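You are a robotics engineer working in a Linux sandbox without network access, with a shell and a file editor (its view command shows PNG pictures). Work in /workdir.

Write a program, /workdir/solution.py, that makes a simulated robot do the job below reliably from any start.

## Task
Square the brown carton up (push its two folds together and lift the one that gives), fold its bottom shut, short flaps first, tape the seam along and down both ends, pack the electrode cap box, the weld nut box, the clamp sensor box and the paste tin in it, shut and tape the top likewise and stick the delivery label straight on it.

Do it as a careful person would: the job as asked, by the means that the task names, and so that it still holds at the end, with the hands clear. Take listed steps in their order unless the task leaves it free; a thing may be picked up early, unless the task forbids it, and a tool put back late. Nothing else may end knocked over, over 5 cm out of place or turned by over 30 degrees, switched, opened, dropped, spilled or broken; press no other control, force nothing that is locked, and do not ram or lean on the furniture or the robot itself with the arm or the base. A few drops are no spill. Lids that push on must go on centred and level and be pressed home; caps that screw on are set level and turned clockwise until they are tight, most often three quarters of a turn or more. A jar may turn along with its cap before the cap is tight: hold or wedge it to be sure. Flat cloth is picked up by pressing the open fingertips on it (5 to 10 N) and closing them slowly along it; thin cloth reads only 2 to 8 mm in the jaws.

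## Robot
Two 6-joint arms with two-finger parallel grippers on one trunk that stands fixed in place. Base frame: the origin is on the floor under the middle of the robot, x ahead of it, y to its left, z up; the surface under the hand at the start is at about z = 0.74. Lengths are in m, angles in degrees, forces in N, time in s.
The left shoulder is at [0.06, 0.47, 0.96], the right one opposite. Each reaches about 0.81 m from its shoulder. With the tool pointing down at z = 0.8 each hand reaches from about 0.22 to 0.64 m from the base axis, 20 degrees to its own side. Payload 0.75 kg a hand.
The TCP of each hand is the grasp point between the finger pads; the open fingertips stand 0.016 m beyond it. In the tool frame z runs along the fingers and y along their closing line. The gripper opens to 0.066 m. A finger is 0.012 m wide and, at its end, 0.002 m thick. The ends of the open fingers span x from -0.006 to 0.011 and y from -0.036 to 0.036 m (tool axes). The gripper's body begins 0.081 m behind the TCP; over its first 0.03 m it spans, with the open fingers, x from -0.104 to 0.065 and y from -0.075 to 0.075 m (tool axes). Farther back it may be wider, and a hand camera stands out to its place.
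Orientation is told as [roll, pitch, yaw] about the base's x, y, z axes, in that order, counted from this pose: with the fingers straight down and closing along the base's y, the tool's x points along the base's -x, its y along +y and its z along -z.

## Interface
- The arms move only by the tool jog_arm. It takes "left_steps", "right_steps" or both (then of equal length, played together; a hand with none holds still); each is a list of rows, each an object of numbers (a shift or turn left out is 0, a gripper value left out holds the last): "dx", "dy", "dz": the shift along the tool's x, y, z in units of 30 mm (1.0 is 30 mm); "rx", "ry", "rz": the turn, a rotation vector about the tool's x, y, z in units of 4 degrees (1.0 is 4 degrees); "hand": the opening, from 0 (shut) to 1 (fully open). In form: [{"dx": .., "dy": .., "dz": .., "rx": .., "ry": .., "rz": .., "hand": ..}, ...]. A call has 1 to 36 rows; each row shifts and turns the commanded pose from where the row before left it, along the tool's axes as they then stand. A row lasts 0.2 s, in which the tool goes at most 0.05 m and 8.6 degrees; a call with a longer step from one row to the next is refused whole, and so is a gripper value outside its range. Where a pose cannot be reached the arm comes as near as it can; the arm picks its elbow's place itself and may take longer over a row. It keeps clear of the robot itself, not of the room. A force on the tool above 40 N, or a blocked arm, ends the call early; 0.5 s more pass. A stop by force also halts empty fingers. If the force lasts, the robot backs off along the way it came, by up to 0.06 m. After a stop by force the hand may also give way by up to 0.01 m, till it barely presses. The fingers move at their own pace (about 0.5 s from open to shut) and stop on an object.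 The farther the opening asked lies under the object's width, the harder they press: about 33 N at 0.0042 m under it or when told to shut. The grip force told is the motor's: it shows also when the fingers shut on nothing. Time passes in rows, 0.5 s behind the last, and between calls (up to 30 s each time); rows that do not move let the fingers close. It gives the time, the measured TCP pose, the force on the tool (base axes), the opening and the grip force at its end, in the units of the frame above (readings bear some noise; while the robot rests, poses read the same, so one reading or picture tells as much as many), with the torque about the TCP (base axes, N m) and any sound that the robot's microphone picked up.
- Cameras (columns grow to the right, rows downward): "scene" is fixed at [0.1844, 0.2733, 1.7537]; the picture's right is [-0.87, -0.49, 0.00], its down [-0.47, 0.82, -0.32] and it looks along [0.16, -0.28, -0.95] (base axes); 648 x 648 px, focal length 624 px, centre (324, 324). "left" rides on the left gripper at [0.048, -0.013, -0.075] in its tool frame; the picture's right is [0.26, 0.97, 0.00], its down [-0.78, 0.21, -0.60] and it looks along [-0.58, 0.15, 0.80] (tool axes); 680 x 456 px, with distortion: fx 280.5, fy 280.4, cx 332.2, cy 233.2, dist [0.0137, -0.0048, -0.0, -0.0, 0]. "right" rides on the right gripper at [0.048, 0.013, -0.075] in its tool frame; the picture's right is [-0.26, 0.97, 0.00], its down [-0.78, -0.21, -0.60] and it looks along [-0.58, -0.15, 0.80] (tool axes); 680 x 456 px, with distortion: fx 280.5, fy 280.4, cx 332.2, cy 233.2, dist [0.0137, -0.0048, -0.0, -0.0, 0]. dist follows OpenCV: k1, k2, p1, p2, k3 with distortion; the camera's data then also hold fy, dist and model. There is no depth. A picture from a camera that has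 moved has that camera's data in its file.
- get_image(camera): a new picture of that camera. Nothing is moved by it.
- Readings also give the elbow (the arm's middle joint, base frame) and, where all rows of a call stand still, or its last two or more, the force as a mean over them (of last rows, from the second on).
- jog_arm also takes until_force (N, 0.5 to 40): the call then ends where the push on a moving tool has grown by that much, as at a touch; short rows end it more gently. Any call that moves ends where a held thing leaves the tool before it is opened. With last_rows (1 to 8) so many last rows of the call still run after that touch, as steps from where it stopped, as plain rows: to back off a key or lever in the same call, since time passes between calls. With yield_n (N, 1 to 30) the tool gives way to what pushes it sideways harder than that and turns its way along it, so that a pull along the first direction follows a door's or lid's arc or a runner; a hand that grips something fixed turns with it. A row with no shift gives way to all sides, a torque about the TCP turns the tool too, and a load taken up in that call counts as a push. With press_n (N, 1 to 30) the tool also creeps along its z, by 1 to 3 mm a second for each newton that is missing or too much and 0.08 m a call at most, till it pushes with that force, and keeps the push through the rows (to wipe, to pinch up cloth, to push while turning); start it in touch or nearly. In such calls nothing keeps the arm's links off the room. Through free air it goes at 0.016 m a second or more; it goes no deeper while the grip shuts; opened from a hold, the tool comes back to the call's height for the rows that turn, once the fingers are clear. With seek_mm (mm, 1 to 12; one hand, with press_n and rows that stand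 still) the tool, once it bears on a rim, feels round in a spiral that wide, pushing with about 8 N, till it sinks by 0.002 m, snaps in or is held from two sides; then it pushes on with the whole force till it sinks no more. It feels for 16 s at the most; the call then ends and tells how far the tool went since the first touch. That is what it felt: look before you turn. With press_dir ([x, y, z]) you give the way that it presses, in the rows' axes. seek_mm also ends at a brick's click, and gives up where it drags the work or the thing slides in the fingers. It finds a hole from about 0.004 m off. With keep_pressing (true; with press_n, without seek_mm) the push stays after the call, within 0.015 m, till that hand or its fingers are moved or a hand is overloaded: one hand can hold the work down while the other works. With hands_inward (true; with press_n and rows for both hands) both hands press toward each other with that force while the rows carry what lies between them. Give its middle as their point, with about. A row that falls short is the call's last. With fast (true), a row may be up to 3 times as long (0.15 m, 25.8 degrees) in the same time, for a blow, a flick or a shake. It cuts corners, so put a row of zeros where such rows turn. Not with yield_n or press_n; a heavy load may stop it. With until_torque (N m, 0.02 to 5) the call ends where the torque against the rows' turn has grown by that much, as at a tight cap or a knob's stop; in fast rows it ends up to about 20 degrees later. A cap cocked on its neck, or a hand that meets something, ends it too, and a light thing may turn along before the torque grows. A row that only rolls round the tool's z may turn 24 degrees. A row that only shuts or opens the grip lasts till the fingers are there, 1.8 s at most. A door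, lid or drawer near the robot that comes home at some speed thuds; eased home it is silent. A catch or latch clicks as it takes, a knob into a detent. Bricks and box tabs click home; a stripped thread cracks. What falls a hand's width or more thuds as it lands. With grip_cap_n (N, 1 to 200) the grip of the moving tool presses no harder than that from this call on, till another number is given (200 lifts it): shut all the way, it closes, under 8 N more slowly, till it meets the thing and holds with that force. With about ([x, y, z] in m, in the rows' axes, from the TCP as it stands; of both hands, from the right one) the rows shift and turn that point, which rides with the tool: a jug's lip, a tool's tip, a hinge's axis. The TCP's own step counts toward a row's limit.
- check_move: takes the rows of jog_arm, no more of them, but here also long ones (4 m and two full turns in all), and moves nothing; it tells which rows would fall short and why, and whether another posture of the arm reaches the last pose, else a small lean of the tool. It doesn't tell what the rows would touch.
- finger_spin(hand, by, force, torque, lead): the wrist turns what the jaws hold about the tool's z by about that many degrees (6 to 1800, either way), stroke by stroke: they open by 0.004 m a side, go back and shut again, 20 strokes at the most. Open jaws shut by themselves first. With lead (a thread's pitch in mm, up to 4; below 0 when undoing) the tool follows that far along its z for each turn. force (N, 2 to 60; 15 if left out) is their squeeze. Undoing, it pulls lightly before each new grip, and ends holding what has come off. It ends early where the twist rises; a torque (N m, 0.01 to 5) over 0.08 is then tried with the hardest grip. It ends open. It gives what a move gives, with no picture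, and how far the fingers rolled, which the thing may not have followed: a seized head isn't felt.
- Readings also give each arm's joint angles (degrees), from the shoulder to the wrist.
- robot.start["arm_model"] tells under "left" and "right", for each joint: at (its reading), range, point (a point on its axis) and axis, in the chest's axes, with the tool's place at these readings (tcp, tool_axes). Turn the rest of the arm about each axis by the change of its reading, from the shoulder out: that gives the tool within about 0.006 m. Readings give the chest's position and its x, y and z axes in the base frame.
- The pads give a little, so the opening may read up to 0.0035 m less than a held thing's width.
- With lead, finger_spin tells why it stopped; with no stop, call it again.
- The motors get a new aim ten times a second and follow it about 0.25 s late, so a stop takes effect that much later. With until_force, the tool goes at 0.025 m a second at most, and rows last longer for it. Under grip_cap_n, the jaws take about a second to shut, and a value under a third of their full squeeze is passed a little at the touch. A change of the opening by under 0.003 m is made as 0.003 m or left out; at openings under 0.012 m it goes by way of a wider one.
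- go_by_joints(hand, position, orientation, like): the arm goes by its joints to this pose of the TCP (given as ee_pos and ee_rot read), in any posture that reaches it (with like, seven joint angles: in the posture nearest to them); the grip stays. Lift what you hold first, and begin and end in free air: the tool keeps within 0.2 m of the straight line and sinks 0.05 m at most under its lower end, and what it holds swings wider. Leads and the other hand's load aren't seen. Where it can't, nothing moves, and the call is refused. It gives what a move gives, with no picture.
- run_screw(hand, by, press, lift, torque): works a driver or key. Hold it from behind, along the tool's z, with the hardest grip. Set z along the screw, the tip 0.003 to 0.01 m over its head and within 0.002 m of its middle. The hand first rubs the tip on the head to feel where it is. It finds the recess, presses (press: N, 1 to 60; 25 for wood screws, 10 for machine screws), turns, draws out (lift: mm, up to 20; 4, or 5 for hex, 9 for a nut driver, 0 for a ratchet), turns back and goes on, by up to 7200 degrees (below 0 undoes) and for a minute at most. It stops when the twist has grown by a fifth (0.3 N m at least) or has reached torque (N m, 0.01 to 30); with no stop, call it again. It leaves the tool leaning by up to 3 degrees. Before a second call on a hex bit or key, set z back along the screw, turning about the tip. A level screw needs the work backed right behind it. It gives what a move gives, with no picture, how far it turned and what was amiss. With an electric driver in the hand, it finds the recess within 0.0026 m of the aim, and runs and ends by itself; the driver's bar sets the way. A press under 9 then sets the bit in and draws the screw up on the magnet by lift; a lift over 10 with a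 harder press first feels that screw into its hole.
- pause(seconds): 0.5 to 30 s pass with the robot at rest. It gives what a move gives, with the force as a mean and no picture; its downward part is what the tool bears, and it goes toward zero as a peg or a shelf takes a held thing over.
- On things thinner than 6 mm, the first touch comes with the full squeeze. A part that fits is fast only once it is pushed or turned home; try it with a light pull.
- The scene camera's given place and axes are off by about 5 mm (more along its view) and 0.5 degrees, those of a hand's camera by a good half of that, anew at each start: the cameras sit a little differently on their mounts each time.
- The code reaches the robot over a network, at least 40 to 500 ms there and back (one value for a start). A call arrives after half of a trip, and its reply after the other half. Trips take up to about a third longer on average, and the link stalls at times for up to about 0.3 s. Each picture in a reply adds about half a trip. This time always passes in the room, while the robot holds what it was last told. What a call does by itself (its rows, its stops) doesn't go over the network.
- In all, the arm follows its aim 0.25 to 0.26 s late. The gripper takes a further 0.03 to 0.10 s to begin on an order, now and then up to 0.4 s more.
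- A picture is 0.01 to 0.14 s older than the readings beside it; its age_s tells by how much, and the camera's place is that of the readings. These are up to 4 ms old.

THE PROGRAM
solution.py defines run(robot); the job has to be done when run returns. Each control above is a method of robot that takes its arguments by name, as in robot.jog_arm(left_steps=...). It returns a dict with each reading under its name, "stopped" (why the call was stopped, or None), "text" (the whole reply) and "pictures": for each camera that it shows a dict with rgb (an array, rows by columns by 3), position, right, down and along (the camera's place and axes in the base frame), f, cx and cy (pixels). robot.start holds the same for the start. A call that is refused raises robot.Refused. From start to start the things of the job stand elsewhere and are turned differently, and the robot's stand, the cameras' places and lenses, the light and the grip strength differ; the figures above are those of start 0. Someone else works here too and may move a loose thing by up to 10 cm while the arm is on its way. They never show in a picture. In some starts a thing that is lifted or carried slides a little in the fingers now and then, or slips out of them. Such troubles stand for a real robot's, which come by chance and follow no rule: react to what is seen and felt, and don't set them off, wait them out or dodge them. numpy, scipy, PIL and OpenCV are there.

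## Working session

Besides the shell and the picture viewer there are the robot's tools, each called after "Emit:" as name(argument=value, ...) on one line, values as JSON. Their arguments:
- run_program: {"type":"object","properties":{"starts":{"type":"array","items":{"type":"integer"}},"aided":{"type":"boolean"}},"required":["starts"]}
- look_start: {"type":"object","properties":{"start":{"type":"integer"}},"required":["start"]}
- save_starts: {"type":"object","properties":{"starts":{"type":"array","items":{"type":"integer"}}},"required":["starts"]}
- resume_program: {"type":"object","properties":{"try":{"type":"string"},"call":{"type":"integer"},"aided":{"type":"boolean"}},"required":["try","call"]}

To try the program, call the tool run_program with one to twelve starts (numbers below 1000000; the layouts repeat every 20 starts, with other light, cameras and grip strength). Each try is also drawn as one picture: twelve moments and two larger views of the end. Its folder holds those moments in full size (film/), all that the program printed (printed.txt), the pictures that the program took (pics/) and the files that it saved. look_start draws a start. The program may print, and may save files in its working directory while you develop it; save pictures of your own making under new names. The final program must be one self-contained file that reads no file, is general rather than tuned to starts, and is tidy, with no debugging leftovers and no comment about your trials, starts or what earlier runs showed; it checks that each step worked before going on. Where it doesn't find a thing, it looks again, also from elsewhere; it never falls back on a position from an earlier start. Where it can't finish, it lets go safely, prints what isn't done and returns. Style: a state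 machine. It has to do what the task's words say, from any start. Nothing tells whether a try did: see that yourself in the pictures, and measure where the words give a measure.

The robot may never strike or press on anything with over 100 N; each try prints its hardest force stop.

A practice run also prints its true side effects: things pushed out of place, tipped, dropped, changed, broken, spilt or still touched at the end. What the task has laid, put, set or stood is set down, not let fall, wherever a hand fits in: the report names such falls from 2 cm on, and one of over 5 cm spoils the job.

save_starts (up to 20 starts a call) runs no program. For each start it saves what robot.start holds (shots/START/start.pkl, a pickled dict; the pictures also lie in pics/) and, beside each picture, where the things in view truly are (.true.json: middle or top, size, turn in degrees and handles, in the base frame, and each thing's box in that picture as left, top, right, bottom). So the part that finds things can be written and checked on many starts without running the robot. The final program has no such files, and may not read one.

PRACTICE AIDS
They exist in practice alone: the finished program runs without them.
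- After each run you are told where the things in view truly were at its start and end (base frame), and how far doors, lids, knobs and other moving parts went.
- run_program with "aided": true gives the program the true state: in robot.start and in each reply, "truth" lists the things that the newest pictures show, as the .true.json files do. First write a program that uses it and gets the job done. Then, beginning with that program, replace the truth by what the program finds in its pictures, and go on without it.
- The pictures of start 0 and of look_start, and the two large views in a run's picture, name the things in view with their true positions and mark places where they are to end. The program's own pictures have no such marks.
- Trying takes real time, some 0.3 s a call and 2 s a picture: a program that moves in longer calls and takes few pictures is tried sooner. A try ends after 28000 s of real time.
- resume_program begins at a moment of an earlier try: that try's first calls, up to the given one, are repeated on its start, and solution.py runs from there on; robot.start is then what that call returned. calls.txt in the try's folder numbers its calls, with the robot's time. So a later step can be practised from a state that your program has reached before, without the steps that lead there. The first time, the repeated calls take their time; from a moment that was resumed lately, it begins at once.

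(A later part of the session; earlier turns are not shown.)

```bash
cd /workdir; wc -l src/*.py; cat src/60_bench.py
```

```text
   136 src/10_math.py
   157 src/15_solids.py
    72 src/16_things.py
   453 src/20_arms.py
   146 src/30_views.py
   204 src/40_fit.py
   233 src/50_ways.py
   199 src/60_bench.py
   160 src/65_hands.py
   739 src/70_job.py
  2499 total


# ---------------------------------------------------------------- what lies on the bench

class Bench:
    """What the cameras have shown of the things on the table."""

    def __init__(self, robot, arms):
        self.robot, self.arms = robot, arms
        self.errors, self.tones = {}, {}
        self.carton = self.gun = self.label = None
        self.items = packing_list()
        self.fixtures, self.feeder, self.doubts, self.edges = [BACK_WALL], [], [], None

    def picture(self, camera):
        picture = self.robot.get_image(camera=camera)["pictures"][camera]
        view = View(camera, picture, self.arms[camera].angles if camera in SIDES else None)
        if self.errors:
            view.correct(self.errors[camera])
            view.table = self.tones[camera]
        return view

    def pictures(self, *cameras):
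        return [self.picture(camera) for camera in ("scene", *cameras)]

    def calibrate(self, views):
        """Find the errors of the arms and cameras from overlapping views. Gives the landmarks seen."""
        places, sightings = landmarks(views)
        if len(places) < 100:
            raise Failed("the pictures have too little in common")
        errors, places, agreeing = adjust(views, places, sightings)
        self.errors = dict(zip(CAMERAS, errors))
        for camera in CAMERAS:
            own = [view for view in views if view.camera == camera]
            self.tones[camera] = table_tone(own)
            for view in own:
                view.table = self.tones[camera]
        for side in SIDES:
            self.arms[side].recalibrate(self.errors[side][:6], self.errors[side][6:9])
        return places[~np.isnan(places[:, 0])]

    def things(self, *without):
        """The solids of all that stands on the table."""
        solids = self.fixtures + self.feeder
        if "items" not in without:
            solids += [item.solid() for item in self.items if item.pose and item not in without]
        if self.carton and "carton" not in without:
            solids += self.carton.solids()
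        if self.gun and "gun" not in without:
            solids += [part.moved(self.gun) for part in GUN_PARTS]
        if self.label and "label" not in without:
            solids.append(Solid(self.label, LABEL_SIZE))
        return solids

    def dropped(self, thing, pose):
        """Note that a thing has fallen from a pose, and is to be looked for under it."""
        if isinstance(thing, Item):
            thing.pose = thing.resting(place_of(pose))
        else:
            self.gun = gun_resting(place_of(pose))

    def find_table(self, views):
        """The table's edges, as the least and greatest x and y at which its tone shows."""
        ground = np.moveaxis(np.mgrid[0.1:0.7:0.005, -1.1:0.8:0.005, TABLE:TABLE + 1][..., 0], 0, -1)
        bare = np.zeros(ground.shape[:2], bool)
        for view in views:
            tone = sample(tones(view), np.where(view.depths(ground)[..., None] > 0.05, view.pixels(ground), -9)) - view.table
            bare |= (np.linalg.norm(tone[..., :2], axis=-1) < 0.05) & (tone[..., 2] > -0.6)
        top = ground[bare.mean(1) > 0.2][:, bare.mean(0) > 0.2, :2].reshape(-1, 2)
        if len(top):
            self.edges = top.min(0), top.max(0)
        return len(top) > 0

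    def inset(self, points):
        """How far all the points are inside the table's edges."""
        return min((points[:, :2] - self.edges[0]).min(), (self.edges[1] - points[:, :2]).min())

    def find_leaflet(self, spots):
        """The leaning leaflet, as the plane on which most of the high landmarks lie."""
        spots = spots[(spots[:, 2] > TABLE + 0.09) & (spots[:, 2] < TABLE + 0.28) & (spots[:, 0] > 0.4) & (spots[:, 1] < 0.15)]
        best = (0, None, None)
        for yaw in range(-30, 31, 2):
            R = turn(yaw * Z) @ turn(LEAFLET_LEAN * Y)
            local = (spots - TABLE * Z) @ R
            near = np.abs(local[:, 0] - local[:, :1]) < 0.005
            if len(spots) and near.sum(1).max() > best[0]:
                best = (near.sum(1).max(), R, local[near[near.sum(1).argmax()]])
        count, R, local = best
        if count < 15:
            return False
        depth, (low, high) = np.median(local[:, 0]), np.percentile(local[:, 1], (2, 98))
        slack = max(LEAFLET_WIDTH - (high - low), 0.02) * 0.6
        foot = Pose(TABLE * Z + level((0, 0, 0), heading(R[:, 0]))(depth / cosd(LEAFLET_LEAN) * X), R)
        self.fixtures.append(span((0, 0.2), (low - slack, high + slack), (0, LEAFLET_HEIGHT)).moved(foot))
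        return True

    def find_item(self, item, views):
        place = locate(views, "white", item.label, place_of(item.pose), [0] if item.round else range(0, 180, 10), 0.1, item.colour)
        if place is not None:
            item.pose = item.resting(place)
        return place is not None

    def find_gun(self, views):
        place = locate(views, "red", lambda place: gun_pieces(gun_resting(place)), place_of(self.gun), range(0, 360, 8), 0.5, reach=0.012)
        if place is not None:
            self.gun = gun_resting(place)
        return place is not None

    def find_label(self, views):
        place = locate(views, "white", lambda place: [Solid(label_resting(place), LABEL_SIZE).corners()], place_of(self.label),
                       range(-90, 90, 6), 0.6)
        if place is not None:
            self.label = label_resting(place)
            self.feeder = [FEEDER.moved(self.label)]
        return place is not None

    def find_flat_carton(self, views):
        flat = Carton((0, 0, 0), lying=True, spread=FLAT)
        place = locate(views, "card", lambda place: flat.changed(place=place).pieces(), self.carton and self.carton.place,
                       range(-60, 61, 4), 0.5, reach=0.012)
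        if place is not None:
            self.carton = flat.changed(place=place)
        return place is not None

    def expect(self, carton, *otherwise):
        """Note how the carton should be after a move, and how else it may be till it is seen again."""
        self.carton, self.doubts = carton, list(otherwise)

    def find_carton(self, views):
        """Fit each shape that the carton may have, and keep the one that covers most card and least else."""
        def fitted(carton, place):
            def shaped(values):
                return carton.changed(place=values[:3], spread=values[3], flaps=values[4:])

            doubt = [0.01, 0.01, 4, 0.5 if carton.sealed else 6] + [0.1 if carton.lying else 6] * 4
            values, shares = fit(views, "card", lambda values: shaped(values).pieces(), [*place, carton.spread, *carton.flaps], doubt, 0.02)
            return np.sort(shares)[-2:].mean(), shaped(values)

        def searched(carton):
            yaws = carton.place[2] + np.arange(-40, 41, 5)
            place, _ = search(views[0], "card", lambda place: carton.changed(place=place).pieces(), carton.place, 0.16, yaws, cell=0.004)
            return carton.place if place is None else place

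        guesses = [self.carton] + self.doubts
        found = [fitted(guess, guess.place) for guess in guesses]
        if max(share for share, _ in found) < 0.85:
            found += [fitted(guess, searched(guess)) for guess in guesses]
        share, carton = max(found, key=lambda option: sum(coverage(view, "card", option[1].pieces()) for view in views))
        if share > 0.6:
            self.expect(carton)
        return share > 0.6

    def find_grip(self, views, grip):
        """The right tool's pose in the axes of the gun that it holds, which was `grip`; None if the views do not show it."""
        def shifted(values):
            return grip @ Pose(values[:3], turn(values[3:]))

        def pieces(values):
            return gun_pieces(self.arms.right.pose @ shifted(values).inverse(), True)

        found = [fit(views, "gun", pieces, (0, 0, 0, 0, droop, 0), (0.005, 0.002, 0.003, 1, 5, 1.5), 0.02) for droop in (0, 14, 28, 42)]
        values, shares = max(found, key=lambda option: option[1].sum())
        return shifted(values) if shares.max() > 0.45 else None

    def find_label_grip(self, views, grip):
        """The left tool's pose in the axes of the label that it holds, which was `grip`; None if the views do not show it."""
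        def slid(values):
            return Pose(LABEL_PINCH + (*values[:2], 0), turn(values[2] * Z)) @ Pose(-LABEL_PINCH)

        def pieces(values):
            label = tipped(self.arms.left.pose @ grip.inverse() @ slid(values), values[3]) @ Pose(R=turn(values[4] * X))
            return [Solid(label, LABEL_SIZE).corners()]

        found = [fit(views, "white", pieces, (0, 0, twist, 3, 0), (0.006, 0.006, 8, 8, 3)) for twist in (0, -15, 15, -30, 30)]
        values, shares = max(found, key=lambda option: sum(coverage(view, "white", pieces(option[0])) for view in views))
        print('   label in hand', values, shares)
        return slid(values).inverse() @ grip if shares.max() > 0.6 else None

    def find_stuck_label(self, views, place):
        """The pose of the label that was laid at `place` on the carton, or None."""
        found = locate(views, "white", lambda spot: [Solid(level((*spot[:2], place.p[2]), spot[2]), LABEL_SIZE).corners()],
                       place_of(place), range(0, 180, 6), 0.6)
        return None if found is None else level((*found[:2], place.p[2]), wrap(found[2] - heading(place.R[:, 0]), 180) + heading(place.R[:, 0]))

    def untaped(self, views):
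        """The parts of the seam and the end walls that, in all views which face them, look like the card beside them."""
        def contrast(view, point, normal):
            spots = self.carton.pose(point + np.outer(np.r_[-0.012:0.0121:0.004, -0.06:-0.039:0.005, 0.04:0.061:0.005], X))
            pixels = view.pixels(spots)
            if not view.shows(pixels).all() or unit(view.pose.p - spots[0]) @ self.carton.pose.R @ normal < 0.2:
                return 0
            strip, *flanks = (np.median(part, 0) for part in np.split(sample(tones(view), pixels[None])[0], (7, 12)))
            return min(norm((strip - flank) * (1, 1, 0.4)) for flank in flanks)

        stations = {"seam": [(vec(0, y, HALF_HEIGHT), Z) for y in np.linspace(-0.105, 0.105, 8)],
                    **{side + " end": [(vec(0, -s * HALF_LENGTH, HALF_HEIGHT - depth), -s * Y) for depth in (0.015, 0.035)]
                       for side, s in SIDES.items()}}
        print({part: [[round(contrast(view, *station),2) for view in views] for station in stations[part]] for part in stations})
        return [part for part in stations if any(max(contrast(view, *station) for view in views) < 0.12 for station in stations[part])]
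```

```bash
cd /workdir; cat src/40_fit.py src/30_views.py
```

```text
# ---------------------------------------------------------------- fitting shapes to pictures

TABLE_MIDDLE = vec(0.42, -0.1)
HUES = {"card": vec(0.18, -0.19), "orange": vec(0.42, -0.36), "green": vec(-0.4, -0.16), "blue": vec(-0.35, 0.38),
        "yellow": vec(0.1, -0.55), "red": vec(0.85, 0.05), "tape": vec(0.4, -0.7)}


def tones(view):
    """Logarithms of red over green, blue over green and green for each pixel."""
    red, green, blue = cv2.split(np.log(cv2.GaussianBlur(view.rgb.astype(np.float32), (0, 0), 0.7) + 2))
    return np.dstack([red - green, blue - green, green])


def table_tone(views):
    """The tone in which a camera shows the bare table."""
    places = np.mgrid[0.2:0.62:0.015, -0.7:0.55:0.015, TABLE:TABLE + 1].reshape(3, -1).T
    seen = []
    for view in views:
        pixels = view.pixels(places)
        columns, rows = pixels[view.shows(pixels) & (view.depths(places) > 0.05)].round().astype(int).T
        seen.append(tones(view)[rows, columns])
    seen = np.vstack(seen)
    seen = seen[seen[:, 2] > np.percentile(seen[:, 2], 90) - 0.5]
    tone = np.median(seen, 0)
    for radius in (0.12, 0.06, 0.04):
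        tone = np.median(seen[np.linalg.norm(seen[:, :2] - tone[:2], axis=1) < radius], 0)
    return tone


def likeness(view, colour):
    """For each pixel: 1 where it has that colour, -1 where it has not, 0 where a dark part of the robot may hide it."""
    if colour not in view.maps:
        tone = tones(view) - view.table
        chroma, light = tone[..., :2], tone[..., 2]
        dark = (light < -0.6) & (chroma[..., 1] > -0.07) & (np.abs(chroma[..., 0]) < 0.2) | (light < -2.0)
        if colour == "white":
            table = np.exp(view.table[2] + vec(view.table[0], 0, view.table[1]))
            level = (view.rgb / table).astype(np.float32)
            like = np.clip(5 * (np.minimum(level[..., 2], 1.15 * level[..., 0]) - 1.15), -5, 1.5)
        elif colour == "gun":
            pink = np.where(light > -0.7, np.clip((chroma @ vec(1, 0.8) - 0.125) / 0.03, -1, 1), -1)
            like = np.max([likeness(view, "red"), likeness(view, "tape"), pink], 0)
            like[(chroma[..., 0] > 0.4) & (chroma[..., 1] < 0.1)] = 1
        else:
            hue = HUES[colour]
            along, across = chroma @ hue / (hue @ hue), np.abs(chroma @ vec(-hue[1], hue[0])) / (hue @ hue)
            least = 0.7 if colour == "orange" else 0.5
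            like = np.clip((along - least) / 0.25, -1, np.clip((0.2 + 0.25 * along - across) / 0.06, -1, 1))
            like[dark | (along > 2.6) & (colour == "card")] = 0
        view.maps[colour] = like.astype(np.float32)
    return view.maps[colour]


def sample(image, pixels):
    pixels = pixels.astype(np.float32)
    return cv2.remap(image, pixels[..., 0], pixels[..., 1], cv2.INTER_LINEAR)


def silhouette(pieces, size):
    """A mask of the convex hulls of some sets of pixels."""
    mask = np.zeros(size[::-1], np.uint8)
    for pixels in pieces:
        cv2.fillConvexPoly(mask, cv2.convexHull(np.round(16 * np.clip(pixels, -1e4, 1e4)).astype(np.int32)), 1, shift=4)
    return mask


def coverage(view, colour, pieces):
    """The area of some convex pieces that shows in a colour, less the area that does not."""
    mask = silhouette([view.pixels(piece) for piece in pieces if view.depths(piece).min() > 0.02], view.size)
    return float((likeness(view, colour) * mask).sum() * (view.depths(np.vstack(pieces)).mean() / view.focal[0]) ** 2)


def search(view, colour, shape, around, radius, yaws, border=None, cell=0.0025):
    """The best match of a level shape within `radius` of a place: (x, y, yaw) and its merit, 1 at the most.

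    The shape has `colour` inside, and round it another one or, if given, that of `border`.
    """
    base = np.vstack(shape(vec(*around[:2], 0)))
    height = base[:, 2].mean()

    def footprint(points):
        rays = points - view.pose.p
        return ((view.pose.p + rays * (height - view.pose.p[2]) / rays[:, 2:])[:, :2] - around[:2]) / cell

    if view.pose.p[2] < base[:, 2].max() + max(0.05, np.ptp(base[:, 2])):
        return None, -np.inf
    half = int(1.1 * np.linalg.norm(footprint(base), axis=1).max()) + 7
    steps = np.arange(-half - int(radius / cell), half + int(radius / cell) + 1) * cell
    ground = np.stack([*np.meshgrid(around[0] + steps, around[1] + steps), np.full((len(steps),) * 2, height)], -1)
    pixels = np.where(view.depths(ground)[..., None] > 0.03, view.pixels(ground), -9)
    within = sample(likeness(view, colour), pixels)
    if colour == "white":
        within = np.clip(cv2.morphologyEx(within, cv2.MORPH_CLOSE, np.ones((3, 3))), -1, 1)
    beside = -within if border is None else sample(likeness(view, border), pixels)
    best = (None, -np.inf)
    for yaw in yaws:
        inside = silhouette([footprint(piece) + half for piece in shape(vec(*around[:2], yaw))], (2 * half + 1,) * 2)
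        ring = cv2.dilate(inside, np.ones((9, 9) if border is None else (5, 5))) - inside
        merits = sum(cv2.matchTemplate(image, (part / (2 * part.sum())).astype(np.float32), cv2.TM_CCORR)
                     for image, part in ((within, inside), (beside, ring)))
        _, merit, _, (column, row) = cv2.minMaxLoc(merits)
        if merit > best[1]:
            best = (vec(*ground[row + half, column + half, :2], yaw), merit)
    return best


def outline(view, pieces):
    """Points on the outline of some convex pieces, as mixtures of their corners, and the outward normals there."""
    first = np.cumsum([0] + [len(piece) for piece in pieces])
    ahead = [i for i, piece in enumerate(pieces) if view.depths(piece).min() > 0.02]
    corners = view.pixels(np.vstack(pieces))
    mixtures, normals = [np.zeros((0, first[-1]))], [np.zeros((0, 2))]
    for i in ahead:
        hull = first[i] + cv2.convexHull(corners[first[i]:first[i + 1]].astype(np.float32), returnPoints=False).ravel()
        for a, b in zip(hull, np.roll(hull, -1)):
            edge = corners[b] - corners[a]
            count = min(int(norm(edge) / 4 + 0.6), 60)
            mixture = np.zeros((count, first[-1]))
            mixture[:, b] = (np.arange(count) + 0.5) / max(count, 1)
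            mixture[:, a] = 1 - mixture[:, b]
            mixtures.append(mixture)
            normals.append(np.tile(vec(edge[1], -edge[0]) / max(norm(edge), 1e-9), (count, 1)))
    mixtures, normals = np.vstack(mixtures), np.vstack(normals)
    pixels = view.pixels(mixtures @ np.vstack(pieces))
    mixtures, normals, pixels = (part[view.shows(pixels, 8)] for part in (mixtures, normals, pixels))
    if len(pixels):
        mask = silhouette([corners[first[i]:first[i + 1]] for i in ahead], view.size)
        free = ~sample(mask, pixels[:, None] + normals[:, None] * vec(2, 4, 6)[:, None]).any(1)
        mixtures, normals = mixtures[free], normals[free]
    return mixtures, normals


def edge_offsets(like, pixels, normals, reach):
    """How far along each normal the nearest strong step from 1 to -1 lies, and whether there is one."""
    steps = np.arange(-np.ceil(reach.max()) - 4, np.ceil(reach.max()) + 4.1, 0.5)
    profiles = sample(like, pixels[:, None] + normals[:, None] * steps[:, None])
    kernel = np.r_[np.ones(5), 0, -np.ones(5)] / 5
    drops = cv2.filter2D(profiles, -1, kernel[None].astype(np.float32))
    peaks = (drops >= np.roll(drops, 1, 1)) & (drops >= np.roll(drops, -1, 1)) & (drops > 1.1)
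    peaks &= np.abs(steps) <= reach[:, None]
    best = np.argmax(peaks * (drops + 1 - np.abs(steps) / reach[:, None]), 1)
    near = np.maximum(drops - 0.8 * drops[np.arange(len(best)), best, None], 0) * (np.abs(steps - steps[best, None]) < 2)
    return (near * steps).sum(1) / np.maximum(near.sum(1), 1e-9), peaks.any(1)


def fit(views, colour, shape, guess, spread, reach=0.015):
    """Adjust a shape's values till its outline lies on the edges in the views.

    `shape(values)` gives convex pieces as arrays of corners; `spread` tells how far each value may be off.
    Gives the values and, for each view, the share of the unhidden outline that agrees.
    """
    guess, spread = np.array(guess, float), np.array(spread, float)
    change, shares = np.zeros(len(guess)), np.zeros(len(views))
    for limit in np.geomspace(reach, 0.003, 6):
        values = guess + spread * change
        pieces = shape(values)
        corners = np.vstack(pieces)
        moved = [np.vstack(shape(values + 0.01 * step)) for step in np.diag(spread)]
        slopes, misses = [np.zeros((0, len(guess)))], [np.zeros(0)]
        for i, view in enumerate(views):
            mixtures, normals = outline(view, pieces)
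            shares[i] = 0
            if len(normals) < 8:
                continue
            like = likeness(view, colour)
            pixels = view.pixels(mixtures @ corners)
            scale = view.depths(mixtures @ corners) / view.focal[0]
            offsets, found = edge_offsets(like, pixels, normals, np.maximum(limit / scale, 2))
            sides = sample(like, pixels[:, None] + normals[:, None] * vec(-3, 3)[:, None])
            shares[i] = found.sum() / max(np.sum(found | (np.abs(sides).min(1) > 0.3)), len(found) / 3)
            if shares[i] > 0.4:
                slope = [((view.pixels(mixtures @ shifted) - pixels) * normals).sum(1) for shifted in moved]
                slopes.append((100 * np.array(slope) * scale).T[found])
                misses.append((offsets * scale)[found])
        slopes, misses, step = np.vstack(slopes), np.concatenate(misses), np.zeros(len(guess))
        for _ in range(6):
            weights = 1 / (0.002 ** 2 + (limit / 4) ** 2) / (1 + ((misses - slopes @ step) / (limit / 3)) ** 2)
            step = np.linalg.solve(slopes.T * weights @ slopes + np.eye(len(guess)), slopes.T * weights @ misses - change)
        change += step
    return guess + spread * change, shares


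def locate(views, colour, shape, known, yaws, least, border=None, reach=0.006):
    """(x, y, yaw) of a level shape, at the place that the views bear out best; None if they do not show it.

    A shape with a `known` place is looked for there first, and then round about it.
    """
    if known is not None:
        place, shares = fit(views, colour, shape, known, (0.01, 0.01, 8), reach)
        if shares.max() > 0.8:
            return place
    best = (0.6, None)
    for view in views:
        guess, merit = search(view, colour, shape, *((TABLE_MIDDLE, 0.6) if known is None else (known, 0.22)), yaws, border)
        if merit > least / 2:
            guess, merit = search(view, colour, shape, guess, np.ptp(np.vstack(shape(guess)), axis=0).max() / 2, yaws, border)
        if merit > least:
            place, shares = fit(views, colour, shape, guess, (0.01, 0.01, 8), reach)
            best = max(best, (shares[shares > 0.55].sum(), place), key=lambda found: found[0])
        if best[0] > 0.75 * min(len(views), 4):
            break
    return best[1]


# ---------------------------------------------------------------- cameras and their calibration

CAMERAS = ("left", "right", "scene")
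CAMERA_ON_TOOL = {side: Pose((0.048, s * 0.013, -0.075), axes_zx((-0.58, -s * 0.15, 0.80), vec(-s * 0.26, 0.97, 0)))
                  for side, s in SIDES.items()}
ARM_SPREAD = [1.0, 0.6, 0.6, 3.0, 2.0, 3.0] + [0.003] * 3
MOUNT_SPREAD = {camera: [0.007] * 3 + [0.6] * 3 if camera == "scene" else [0.003] * 3 + [0.3] * 3 for camera in CAMERAS}
WOBBLE = [0.0005] * 3 + [0.06] * 3


class View:
    """A picture freed of distortion. Its pose has x to the right, y downward and z along the line of sight."""

    def __init__(self, camera, picture, angles=None):
        self.camera, self.angles = camera, angles
        self.focal = vec(picture["f"], picture.get("fy", picture["f"]))
        self.centre = vec(picture["cx"], picture["cy"]) - 0.5
        self.rgb = np.ascontiguousarray(picture["rgb"])
        if "dist" in picture:
            lens = np.column_stack([np.diag([*self.focal, 0])[:, :2], [*self.centre, 1]])
            self.rgb = cv2.undistort(self.rgb, lens, np.array(picture["dist"], float))
        self.size = np.array(self.rgb.shape[1::-1])
        self.told = self.pose = Pose(picture["position"], axes_zx(picture["along"], np.array(picture["right"])))
        self.table, self.maps = None, {}

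    def correct(self, errors):
        """Allow for six joint zeros, the shift of the shoulder, and the shift and turn of the camera on its mount."""
        self.pose = self.told @ Pose(errors[9:12], turn(errors[12:]))
        if self.angles is not None:
            read, true = forward(self.camera, self.angles), forward(self.camera, self.angles + errors[:6])
            self.pose = true @ read.inverse() @ self.pose + errors[6:9]

    def depths(self, points):
        return (points - self.pose.p) @ self.pose.R[:, 2]

    def pixels(self, points):
        local = (points - self.pose.p) @ self.pose.R
        return self.centre + self.focal * local[..., :2] / np.maximum(local[..., 2:], 0.01)

    def rays(self, pixels):
        flat = (np.asarray(pixels, float) - self.centre) / self.focal
        rays = np.concatenate([flat, np.ones_like(flat[..., :1])], -1) @ self.pose.R.T
        return rays / np.linalg.norm(rays, axis=-1, keepdims=True)

    def on_level(self, pixels, z):
        """Where the pixels' rays meet the level plane at height z."""
        rays = self.rays(pixels)
        return self.pose.p + rays * (z - self.pose.p[2]) / np.minimum(rays[..., 2:], -1e-3)

    def shows(self, pixels, border=4):
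        return np.all((pixels > border) & (pixels < self.size - 1 - border), axis=-1)


def features(view):
    grey = cv2.cvtColor(view.rgb, cv2.COLOR_RGB2GRAY)
    lit = cv2.GaussianBlur(grey, (0, 0), 6) > 0.4 * np.percentile(grey, 85)
    mask = cv2.erode(lit.astype(np.uint8), np.ones((5, 5)))
    spots, looks = cv2.SIFT_create(2500, contrastThreshold=0.02).detectAndCompute(grey, mask)
    if looks is None:
        return np.zeros((0, 2)), np.zeros((0, 128), np.float32)
    return np.array([spot.pt for spot in spots]) - 0.25, np.sqrt(looks / looks.sum(1, keepdims=True))


def meeting_point(origins, rays):
    """The point nearest to some rays, and how widely they fan out."""
    across = np.eye(3) - rays[:, :, None] * rays[:, None, :]
    total = across.sum(0)
    return np.linalg.solve(total + 1e-9 * np.eye(3), np.einsum("nij,nj->i", across, origins)), np.linalg.eigvalsh(total)[0]


def landmarks(views):
    """Spots seen in several views: their places, and rows of (view, landmark, column, row) for each sighting."""
    found = [features(view) for view in views]
    links = []
    first = np.cumsum([0] + [len(pixels) for pixels, _ in found])
    for i, j in zip(*np.triu_indices(len(views), 1)):
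        if min(len(found[i][0]), len(found[j][0])) < 12:
            continue
        pairs = np.array([(a.queryIdx, a.trainIdx) for a, b in cv2.BFMatcher().knnMatch(found[i][1], found[j][1], k=2)
                          if a.distance < 0.75 * b.distance])
        if len(pairs) >= 12:
            flat = [(found[k][0][pairs[:, n]] - views[k].centre) / views[k].focal for n, k in enumerate((i, j))]
            agree = cv2.findEssentialMat(*flat, np.eye(3), cv2.RANSAC, 0.999, 1 / 280)[1]
            if agree is not None and agree.sum() >= 12:
                links += list(pairs[agree.ravel() > 0] + first[[i, j]])
    links = np.array(links, int).reshape(-1, 2)
    groups = connected_components(sparse.coo_matrix((np.ones(len(links)), links.T), shape=(first[-1],) * 2))[1]
    owners = np.repeat(np.arange(len(views)), np.diff(first))
    pixels = np.vstack([pixels for pixels, _ in found])
    places, sightings = [], []
    for group in np.flatnonzero(np.bincount(groups) >= 2):
        members = np.flatnonzero(groups == group)
        seen = [(views[owners[m]], pixels[m]) for m in members]
        place, fan = meeting_point(np.array([v.pose.p for v, _ in seen]), np.array([v.rays(px) for v, px in seen]))
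        if (len(set(owners[members])) == len(members) and fan > 0.02 and norm(place - (0.5, 0, 0.85)) < 0.7
                and all(norm(v.pixels(place) - px) < 0.15 * v.focal[0] for v, px in seen)):
            sightings += [(owners[m], len(places), *pixels[m]) for m in members]
            places.append(place)
    return np.array(places).reshape(-1, 3), np.array(sightings).reshape(-1, 4)


def adjust(views, places, sightings, pinned=()):
    """Fit the arms' errors and the cameras' mounts so that all views agree on the landmarks.

    The heights of the `pinned` landmarks are known. Sets the views' poses; gives a row of errors for each
    of CAMERAS, the landmarks' places and, for each view, how many of its sightings agree.
    """
    seer, mark = sightings[:, :2].astype(int).T
    owner = np.array([CAMERAS.index(view.camera) for view in views])
    focal, centre = np.array([v.focal for v in views])[seer], np.array([v.centre for v in views])[seer]
    loose = np.full(places.shape, 0.3)
    loose[list(pinned), 2] = 0.002
    spread = np.concatenate([*(ARM_SPREAD + MOUNT_SPREAD[camera] for camera in CAMERAS), WOBBLE * len(views), loose.ravel()])
    state = np.zeros(len(spread))
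    errors = state[:45].reshape(-1, 15)
    wobble = state[45:-places.size].reshape(-1, 6)
    drift = state[-places.size:].reshape(-1, 3)
    columns = np.hstack([15 * owner[seer, None] + np.arange(15), 45 + 6 * seer[:, None] + np.arange(6),
                         45 + wobble.size + 3 * mark[:, None] + np.arange(3)])
    for tolerance in np.geomspace(20, 0.6, 18):
        effects = np.zeros((len(views), 6, 21))
        for view, own, shaken, effect in zip(views, errors[owner], wobble, effects):
            view.correct(own + np.r_[np.zeros(9), shaken])
            effect[:, 9:] = np.tile(np.kron(np.diag([1, np.pi / 180]), view.pose.R), 2)
            if view.angles is not None:
                _, points, axes = chain(view.camera, view.angles + own[:6])
                effect[:, :6] = np.radians(np.hstack([np.cross(axes, view.pose.p - points), axes]).T)
                effect[:3, 6:9] = np.eye(3)
        axes = np.array([view.pose.R.T for view in views])[seer]
        offset = (places + drift)[mark] - np.array([view.pose.p for view in views])[seer]
        local = np.einsum("nij,nj->ni", axes, offset)
        depth = np.maximum(local[:, 2:], 0.05)
        miss = centre + focal * local[:, :2] / depth - sightings[:, 2:]
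        by_place = (axes[:, :2] - (local[:, :2] / depth)[:, :, None] * axes[:, 2:]) * (focal / depth)[:, :, None]
        by_pose = np.concatenate([-by_place, np.cross(by_place, offset[:, None])], 2)
        weight = 2 / np.sqrt(1 + (miss ** 2).sum(1) / tolerance ** 2)
        slopes = np.concatenate([by_pose @ effects[seer], by_place], 2) * weight[:, None, None]
        system = sparse.csr_matrix((slopes.ravel(), np.repeat(columns, 2, 0).ravel(), np.arange(0, slopes.size + 1, 24)),
                                   shape=(miss.size, len(state)))
        state -= spsolve((system.T @ system + sparse.diags(spread ** -2)).tocsc(),
                         system.T @ (miss * weight[:, None]).ravel() + state / spread ** 2)
    agreeing = np.linalg.norm(miss, axis=1) < 1
    sure = np.bincount(mark, agreeing) >= np.maximum(np.bincount(mark) - 1, 3)
    return errors, np.where(sure[:, None], places + drift, np.nan), np.bincount(seer, agreeing)
```

```bash
cd /workdir; sed -n 1,380p src/70_job.py
```

```text
# ---------------------------------------------------------------- the job

SURVEY = np.array([[56, 26, 78, -25, 60, 126], [44, 22, 81, -11, 56, -91], [73, 31, 92, -69, 67, -109], [66, -30, 118, -33, 70, -22],
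                   [-36, 7, 134, 63, 90, -38], [-23, 12, 101, 63, 96, 27], [-27, -15, 150, 82, 60, 138]], float)
UNSEEN = [span((0.1, 0.8), (-0.8, 0.8), (TABLE, 0.83)), span((0.5, 0.85), (-0.7, 0.7), (TABLE, 0.88)),
          span((0.58, 0.85), (-0.7, 0.7), (TABLE, 1.03)), BACK_WALL]
WORK_SPOTS = {False: [vec(x, y, yaw) for x in (0.375, 0.355) for yaw in (13, 16) for y in (-0.195, -0.175, -0.16, -0.21)],
              True: [vec(x, y, yaw) for x in (0.39, 0.375, 0.36) for yaw in (19, 22, 16) for y in (-0.195, -0.18, -0.165, -0.21)]}
FOLDING_DRIFT = {False: vec(-0.015, -0.005, 0), True: vec(-0.01, -0.002, -4)}
BACK_FLAP_SLANTS = (20, 10, 30)
RETRIES = 5
TAKE_UP = {"square": "clear", "fold_long": "fold_short", "fetch_gun": "check_tape", "seat_gun": "check_tape", "tape": "check_tape",
           "return_gun": "check_tape", "lay_label": "press_label"}
GUN_ASIDE = gun_resting((0.34, -0.66, 0))
ASIDE = sorted(((x, y) for x in np.arange(0.24, 0.5, 0.04) for y in np.arange(0.08, 0.5, 0.04)), key=lambda place: norm(place - vec(0.26, 0.1)))
BETWEEN_HANDS = sorted(((x, y) for x in np.arange(0.22, 0.37, 0.015) for y in np.arange(0, 0.1, 0.015)), key=lambda place: norm(place - vec(0.25, 0.04)))
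UPRIGHT = [(0, 0)]
SLANTED = [(0, 0), (20, 0), (-20, 0), (40, 0), (-40, 0), (0, 15), (0, -15), (25, 15), (-25, 15), (25, -15), (-25, -15), (55, 0), (-55, 0)]


def held_gun(grip, droops=()):
    """The tape gun as a load, with the room that it takes if its head sinks in the fingers by these angles."""
    parts = [part.moved(grip @ Pose(R=turn(-droop * Y)) @ grip.inverse()) for droop in (0, *droops) for part in GUN_PARTS]
    return Load("tape gun", grip, 0.02, parts, GUN_MASS, GUN_CENTRE, ROLLER)


def held_item(item, grip):
    return Load(item, grip, item.size[1], [item.solid(Pose())], 0.1)


def held_label(grip):
    return Load("label", grip, 0, [span((LABEL_PINCH[0], LABEL_SIZE[0] / 2), (-0.038, 0.038), (-0.01, 0))])


class Job(Hands):
    """The state machine: each state looks, acts, and names the state that checks its work and goes on."""

    def __init__(self, robot):
        super().__init__(robot)
        self.to_do = ["square the carton up", "shut and tape the bottom", *(f"pack the {item}" for item in self.bench.items),
                      "shut and tape the top", "stick the label on straight"]
        self.failures, self.failed_state, self.shifted = Counter(), None, Counter()
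        self.holding = self.pressing = self.gun_home = None
        self.spots, self.fallen, self.rise = {}, [], 0.0065

    # ------------------------------------------------------------ getting ready

    def survey(self):
        """Look over the bench with both hands, calibrate arms and cameras, and find all things."""
        arms, bench, views = self.arms, self.bench, []
        arms.travel("left", PARK, UNSEEN)
        aside = vec(5, -3, 0, 0, -4, 25) * (0, 1, -1)[self.failures["survey"] % 3]
        for side in ("right", "left"):
            for q in SURVEY + aside:
                arms.travel(side, q, UNSEEN, margin=0.04)
                views.insert(0, bench.picture(side))
            arms.travel(side, PARK, UNSEEN)
        views.insert(0, bench.picture("scene"))
        spots = bench.calibrate(views)
        found = {"table": bench.find_table(views), "leaflet": bench.find_leaflet(spots), "carton": bench.find_flat_carton(views),
                 "tape gun": bench.find_gun(views), "label": bench.find_label(views),
                 **{item.name: bench.find_item(item, views) for item in bench.items}}
        for name in found:
            if not found[name]:
                raise Failed(f"the {name} is not to be seen")
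        return "clear"

    def clear(self):
        """Move aside any item that lies where the carton or the hands have to go."""
        bench = self.bench
        for sealed in {False, True} - set(self.spots):
            self.spots[sealed] = self.choose_spot(sealed)
        needed = [span((-0.125, 0.3), (-0.16, 0.175), (0, 0.3)).moved(level((x, y, TABLE), yaw)) for x, y, yaw in self.spots.values()]
        if bench.carton.lying:
            ajar = bench.carton.opened(bench.carton.underside(), max(bench.carton.spread, 15))
            ways = self.opening_ways("items", "gun", carton=ajar) + self.opening_ways("items", "gun")
            squared = bench.carton.opened(ways[0].choice[0], 90)
            swept = bench.carton.solids() + [solid for way in ways for q in way.path or () for solid in self.arms[way.side].solids(q, 0)]
            slide = Pose(bench.carton.way_out())
            needed += swept + [solid.moved(slide) for solid in swept if slide.p.any()]
            needed += bench.carton.opened(ways[0].choice[0], 135).solids()
            with_gun = self.opening_ways("items"), self.opening_ways("items", carton=ajar), self.standing_ways(squared, "items")
            if not self.gun_home and min(right.merit for _, right in with_gun) < 0.4:
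                self.take_gun()
                self.put_gun(GUN_ASIDE + min(0, bench.carton.place[1] + 0.24) * Y)
        needed = Crowd(needed)
        for item in sorted(self.loose_items(), key=lambda item: -item.pose.p[1]):
            if needed.distance(item.solid().skin(0.015)) < 0.01 and self.shifted[item] < 3:
                self.shifted[item] += 1
                places = [place for place in ASIDE if needed.distance(drum((*place, TABLE + 0.02), 0.055, 0.04)) > 0.014]
                self.move_item(item, left=self.free_places(item, places), right=self.free_places(item, BETWEEN_HANDS))
                return "clear"
        return "square" if bench.carton.lying else "fold_short"

    def choose_spot(self, sealed):
        """The place for the carton, on its top or on its bottom, at which both hands and what they hold reach all of it best."""
        fixed = self.bench.things("carton", "items", "gun")

        def merits(spot):
            standing, shut = Carton(spot, sealed=sealed), Carton(spot + FOLDING_DRIFT[sealed], sealed=sealed, flaps=[90] * 4)
            yield Crowd(fixed).distance(np.vstack(standing.pieces())) / 0.04
            taping = self.taping(shut, GUN_GRIP, fixed)
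            yield taping.merit
            yield self.steadying(shut, fixed, (taping.path or [])[-25:]).merit
            yield least_merit(self.short_flap_ways(standing, fixed))
            yield self.choose("right", lambda slant: back_flap_way(standing, slant), BACK_FLAP_SLANTS, fixed).merit
            if sealed:
                yield least_merit(self.turning_ways(Carton(self.spots[False], flaps=[90] * 4), standing, "items", "gun"))
                yield least_merit(self.label_ways(shut, "items"))

        best = (-np.inf, WORK_SPOTS[sealed][0])
        for spot in WORK_SPOTS[sealed]:
            worst = 1
            for merit in merits(spot):
                worst = min(worst, merit)
                if worst <= best[0]:
                    break
            best = max(best, (worst, spot), key=lambda option: option[0])
            if best[0] > 0.4:
                break
        return best[1]

    def loose_items(self):
        return [item for item in self.bench.items if item.pose]

    # ------------------------------------------------------------ the carton

    def look_at_carton(self):
        self.look_round("carton", self.bench.find_carton, self.bench.carton.middle.p, "left", "right")
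        return self.bench.carton

    def approach_carton(self, plan):
        bench = self.bench
        find = bench.find_flat_carton if bench.carton.spread == FLAT else bench.find_carton
        return self.approach("carton", find, lambda: bench.carton.middle, plan)

    def opening_ways(self, *without, carton=None):
        carton, things = carton or self.bench.carton, self.bench.things("carton", *without)
        x, y, yaw = place_of(carton.underside())
        goals = [level((np.clip(x, 0.34, far), np.clip(y - 0.03, -0.24, aside), TABLE), np.clip(yaw, -5, 12))
                 for aside in (-0.19, -0.21, -0.17) for far in (0.38, 0.35)]

        def right_way(choice):
            return opening_way("right", carton, *choice, rise=self.rise) + ([] if carton.is_flat() else creasing_way(*choice))

        def ways(goal):
            places = (-0.01, -0.03, 0.015)
            left = [(goal, slant, along, lean) for lean in (40, 33) for slant in (0, 15, 30, -15) for along in places]
            right = [(goal, slant, along) for slant in (0, 15, 30, 40) for along in places]
            return [self.choose("left", lambda choice: opening_way("left", carton, *choice), left, things, good=0.6),
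                    self.choose("right", right_way, right, things)]

        return first_good(map(ways, goals[:1] if carton.is_flat() else goals), least_merit, 0.6)

    def feel_table(self, way):
        """Lower a hand from just over the table till it is held up; gives its way, shifted to the height felt."""
        arm = self.arms[way.side]
        start = arm.goal
        if not self.arms.sink(way.side, 0.012, 0.002):
            raise Failed(f"the {way.side} hand does not meet the table")
        return way.moved(Pose(((arm.pose.p - start.p)[2] + SKIMMING) * Z))

    def square(self):
        """Open the carton into a tube and crease it so that it stays square. A flat one is first only eased open."""
        arms, bench = self.arms, self.bench

        def slack():
            return norm(arms.left.pose(FINGERTIP) - arms.right.pose(FINGERTIP)) - norm(arms.left.goal(FINGERTIP) - arms.right.goal(FINGERTIP))

        left, right = self.approach_carton(self.opening_ways)
        flat, first_opening = bench.carton, len(left.stages) > 4
        self.follow(left, right)
        left, right = self.feel_table(left), self.feel_table(right) if first_opening else right
        if first_opening and flat.way_out().any():
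            bench.expect(flat.changed(place=flat.place + flat.way_out()), flat)
            arms.follow(**{way.side: sliding_keys(way.stages[0], flat.way_out()) for way in (left, right)})
            return "clear"
        back_down = {way.side: way.stages[0][::-1] for way in (left, right)}
        goal = flat.underside() if first_opening else left.choice[0]
        bench.expect(flat.opened(goal, 15 if first_opening else 90), flat, flat.opened(goal, 40))
        self.follow(left, right)
        squeezed = slack()
        self.follow(left, right)
        print('   slack %.1f'%(1000*(slack()-squeezed)))
        if slack() < squeezed - 0.008:
            self.rise -= 0.0011
        if slack() > squeezed + 0.007:
            self.rise += 0.0008
            arms.follow(**back_down)
            bench.expect(flat.opened(flat.underside(), FLAT), flat.opened(flat.underside(), 15))
            raise Failed("the fold does not give")
        self.follow(left, right)
        if first_opening:
            arms.wait(8)
            self.follow(left, right)
            self.look_at_carton()
            if bench.carton.is_flat():
                raise Failed("the carton has fallen flat again")
            return "square"
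        bench.expect(bench.carton, bench.carton.opened(bench.carton.underside(), 62), flat)
        self.follow(right)
        self.shift("left", vec(0, 0.03, 0.004))
        self.shift("left", vec(-0.02, 0.08, 0.1))
        self.follow(right)
        arms.wait(20)
        self.follow(right)
        return "stand"

    def carrying_ways(self, start, end, roll, contacts, *without):
        """Both hands' ways to carry the carton, rolling it by so much, till it stands as `end` does."""
        def ways(contact):
            spins = {"left": (70, 40, 0, 110, 180), "right": (-90, -80, -70, 90) if roll == 90 else (roll, 0)}
            return [self.choose(side, lambda spin: carrying_way(side, start.middle, end.middle, vec(*contact), roll, spin),
                                spins[side], self.bench.things("carton", *without)) for side in SIDES]

        return first_good(map(ways, contacts), least_merit, 0.6)

    def standing_ways(self, carton, *without):
        return self.carrying_ways(carton, Carton(self.spots[False]), 90, [(-0.02, 0, 0.025), (-0.02, 0, 0.04), (0, 0, 0.025)], *without)

    def carry(self, plan, end):
        both = self.approach_carton(plan)
        self.bench.expect(end, self.bench.carton)
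        self.follow(*both)

    def stand(self):
        """Stand the squared carton on its top flaps, so that its bottom is up."""
        carton = self.look_at_carton()
        if not carton.lying:
            return "fold_short"
        if abs(carton.spread - 90) > 9:
            return self.note_failure("square", "the carton has sprung back")
        self.tick("square the carton up")
        self.carry(lambda: self.standing_ways(self.bench.carton), Carton(self.spots[False], spread=carton.spread))
        return "fold_short"

    def turning_ways(self, start, end, *without):
        return self.carrying_ways(start, end, -180, [(0, 0, -0.015), (0, 0, -0.03), (0, 0, 0)], *without)

    def keep_at_spot(self):
        """Carry the standing carton back to its spot if it has strayed from there."""
        carton = self.bench.carton
        end = carton.changed(place=self.spots[carton.sealed])
        x, y, yaw = carton.place - end.place

        def plan():
            return self.carrying_ways(self.bench.carton, end, 0, [(0, 0, 0.025), (0, 0, 0.01)])

        if (np.hypot(x, y) > 0.03 or not -6 < yaw < 9) and least_merit(plan()) > 0.1:
            self.carry(plan, end)
            self.look_at_carton()

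    def short_flap_ways(self, carton, things):
        return [self.choose(side, lambda bearing: short_flap_way(side, carton, SIDES[side] * bearing), (0, 5, 10, 15), things) for side in SIDES]

    def fold_short(self):
        """Fold both short flaps in and the front flap over them; the left hand stays there."""
        bench = self.bench
        if self.look_at_carton().lying:
            return "stand"
        self.keep_at_spot()
        self.holding, right = self.approach_carton(lambda: self.short_flap_ways(bench.carton, bench.things("carton")))
        bench.expect(bench.carton.changed(flaps=(73, 89, bench.carton.flaps[2], 92)), bench.carton)
        self.follow(self.holding, right)
        self.follow(right)
        self.look_round("carton", bench.find_carton, bench.carton.middle.p, "right")
        if not bench.carton.short_flaps_in() or bench.carton.flaps[0] < 45:
            raise Failed("the short flaps have sprung up")
        return "fold_long"

    def fold_long(self):
        """Fold both long flaps down; the left hand stays on them."""
        arms, bench = self.arms, self.bench

        def approach(side, way, choices):
            return self.approach_carton(lambda: [self.choose(side, lambda choice: way(bench.carton, choice), choices, bench.things("carton"))])[0]

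        back = approach("right", back_flap_way, BACK_FLAP_SLANTS)
        self.follow(back)
        arms.grip("right", 0)
        if not 0.001 < arms.right.width < 0.009:
            raise Failed("the right hand has missed the back flap")
        bench.expect(bench.carton.changed(flaps=(43, 89, 74, 89)))
        self.follow(back)
        self.follow(self.holding)
        front = approach("left", front_flap_way, (42, 35, 50))
        bench.expect(*(bench.carton.changed(flaps=(front, 90, back, 90)) for front in (90, 43) for back in (90, 42)))
        for way in (front, back, front):
            self.follow(way)
        self.look_round("carton", bench.find_carton, bench.carton.middle.p, "right")
        if bench.carton.flaps.min() < 75:
            raise Failed("the long flaps are not shut")
        self.pressing = arms.left.key
        return "fetch_gun"

    def hold_shut(self):
        """Press on the long flaps again, which some tape keeps down already."""
        bench = self.bench
        self.keep_at_spot()
        self.follow(*self.approach_carton(lambda: [self.choose("left", lambda tilt: holding_way(bench.carton, tilt), (42, 35, 50), bench.things("carton"))]))
        self.pressing = self.arms.left.key
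        return "fetch_gun"

    # ------------------------------------------------------------ taping

    def gun_way(self, gun, opening, grips):
        """The right hand's way down to the gun, or down with it; the jaws may meet its handle somewhat askew."""
        def way(choice):
            grip, twist = choice
            return lowering_way(gun @ Pose(grip.p, turn(twist * Z) @ grip.R), opening, 0.08 if opening else 0.14)

        choices = [(grip, twist) for grip in grips for twist in (0, 5, -5, 10, -10, 15, -15, 20, -20)]
        return self.choose("right", way, choices, self.bench.things("gun"), good=0.35)

    def take_gun(self):
        arms, bench = self.arms, self.bench
        self.look_round("tape gun", bench.find_gun, bench.gun(0.05, 0, 0), "right")
        way, = self.approach("tape gun", bench.find_gun, lambda: bench.gun,
                             lambda: [self.gun_way(bench.gun, 0.046, (GUN_GRIP, GUN_GRIP_REVERSED))])
        self.follow(way)
        arms.grip("right", 0)
        if not 0.014 < arms.right.width < 0.028:
            raise Failed("the right hand has missed the tape gun")
        self.gun_home, bench.gun, arms.right.load = self.gun_home or bench.gun, None, held_gun(way.choice[0], GUN_DROOPS)
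        self.shift("right", 0.14 * Z)

    def put_gun(self, place):
        arms = self.arms
        grip = min((GUN_GRIP, GUN_GRIP_REVERSED), key=lambda grip: grip.gap(arms.right.load.grip)[1])
        arms.right.load = held_gun(grip, GUN_DROOPS)
        way = self.gun_way(place, None, [grip])
        self.enter(way)
        self.follow(way)
        arms.grip("right", 0.046)
        self.bench.gun, arms.right.load = arms.right.goal @ grip.inverse(), NOTHING
        self.shift("right", 0.08 * Z)

    def fetch_gun(self):
        """Take the tape gun; if it can only be had the wrong way round, lay it where it can be taken properly."""
        self.take_gun()
        if self.arms.right.load.grip is GUN_GRIP:
            return "seat_gun"
        self.put_gun(GUN_ASIDE)
        return "fetch_gun"

    def see_grip(self, views):
        """Find how the tape gun sits in the hand; gives the angle by which its head has sunk."""
        grip = self.bench.find_grip(views, GUN_GRIP)
        if not grip:
            raise Failed("the tape gun is not to be seen in the hand")
        self.arms.right.load = held_gun(grip)
        return rotvec((GUN_GRIP.inverse() @ grip).R)[1]

    def seat_gun(self):
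        """A weak grip lets the gun's head sink. Then hang it from the fingers and ease them, so that it swings back."""
        arms, bench = self.arms, self.bench
        self.enter(self.choose("right", lambda place: [[Key(gun_over(bench.carton, *place, 0) @ GUN_GRIP)]],
                               [(y, z) for y in (-0.2, -0.24, -0.16) for z in (0.1, 0.06, 0.14)], bench.things(), bend=-1))
        if self.see_grip(bench.pictures("right")) > 7:
            for force in (22, 12, 8):
                arms.grip("right", 0, force)
            for _ in range(3):
                droop = self.see_grip(bench.pictures("right"))
                if droop > 6:
                    arms.follow(right=[Key(arms.right.goal @ Pose(R=turn((3 - min(droop, 15)) * Y)))])
            arms.grip("right", 0)
        return "tape"

    def taping(self, carton, grip, things):
        """The gun's whole way over the carton."""
        choices = [(near, far, tip) for tip in (0, 10, -10) for far in (60, 56, 52) for near in (-50, -58, -43)]
        return self.choose("right", lambda choice: taping_way(carton, grip, *choice), choices, things, good=0.55, holding=held_gun(grip))

    def steadying(self, carton, things, gun_path):
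        """The left hand's way to hold the carton while the right arm takes the gun along these joint angles."""
        gun = copy.copy(self.arms.right)
        gun.load = held_gun(GUN_GRIP) if gun.load is NOTHING else gun.load
        choices = [(across, bearing, tilt) for tilt in (74, 70) for bearing in (-30, -24, -37) for across in (0.066, 0.06)]
```

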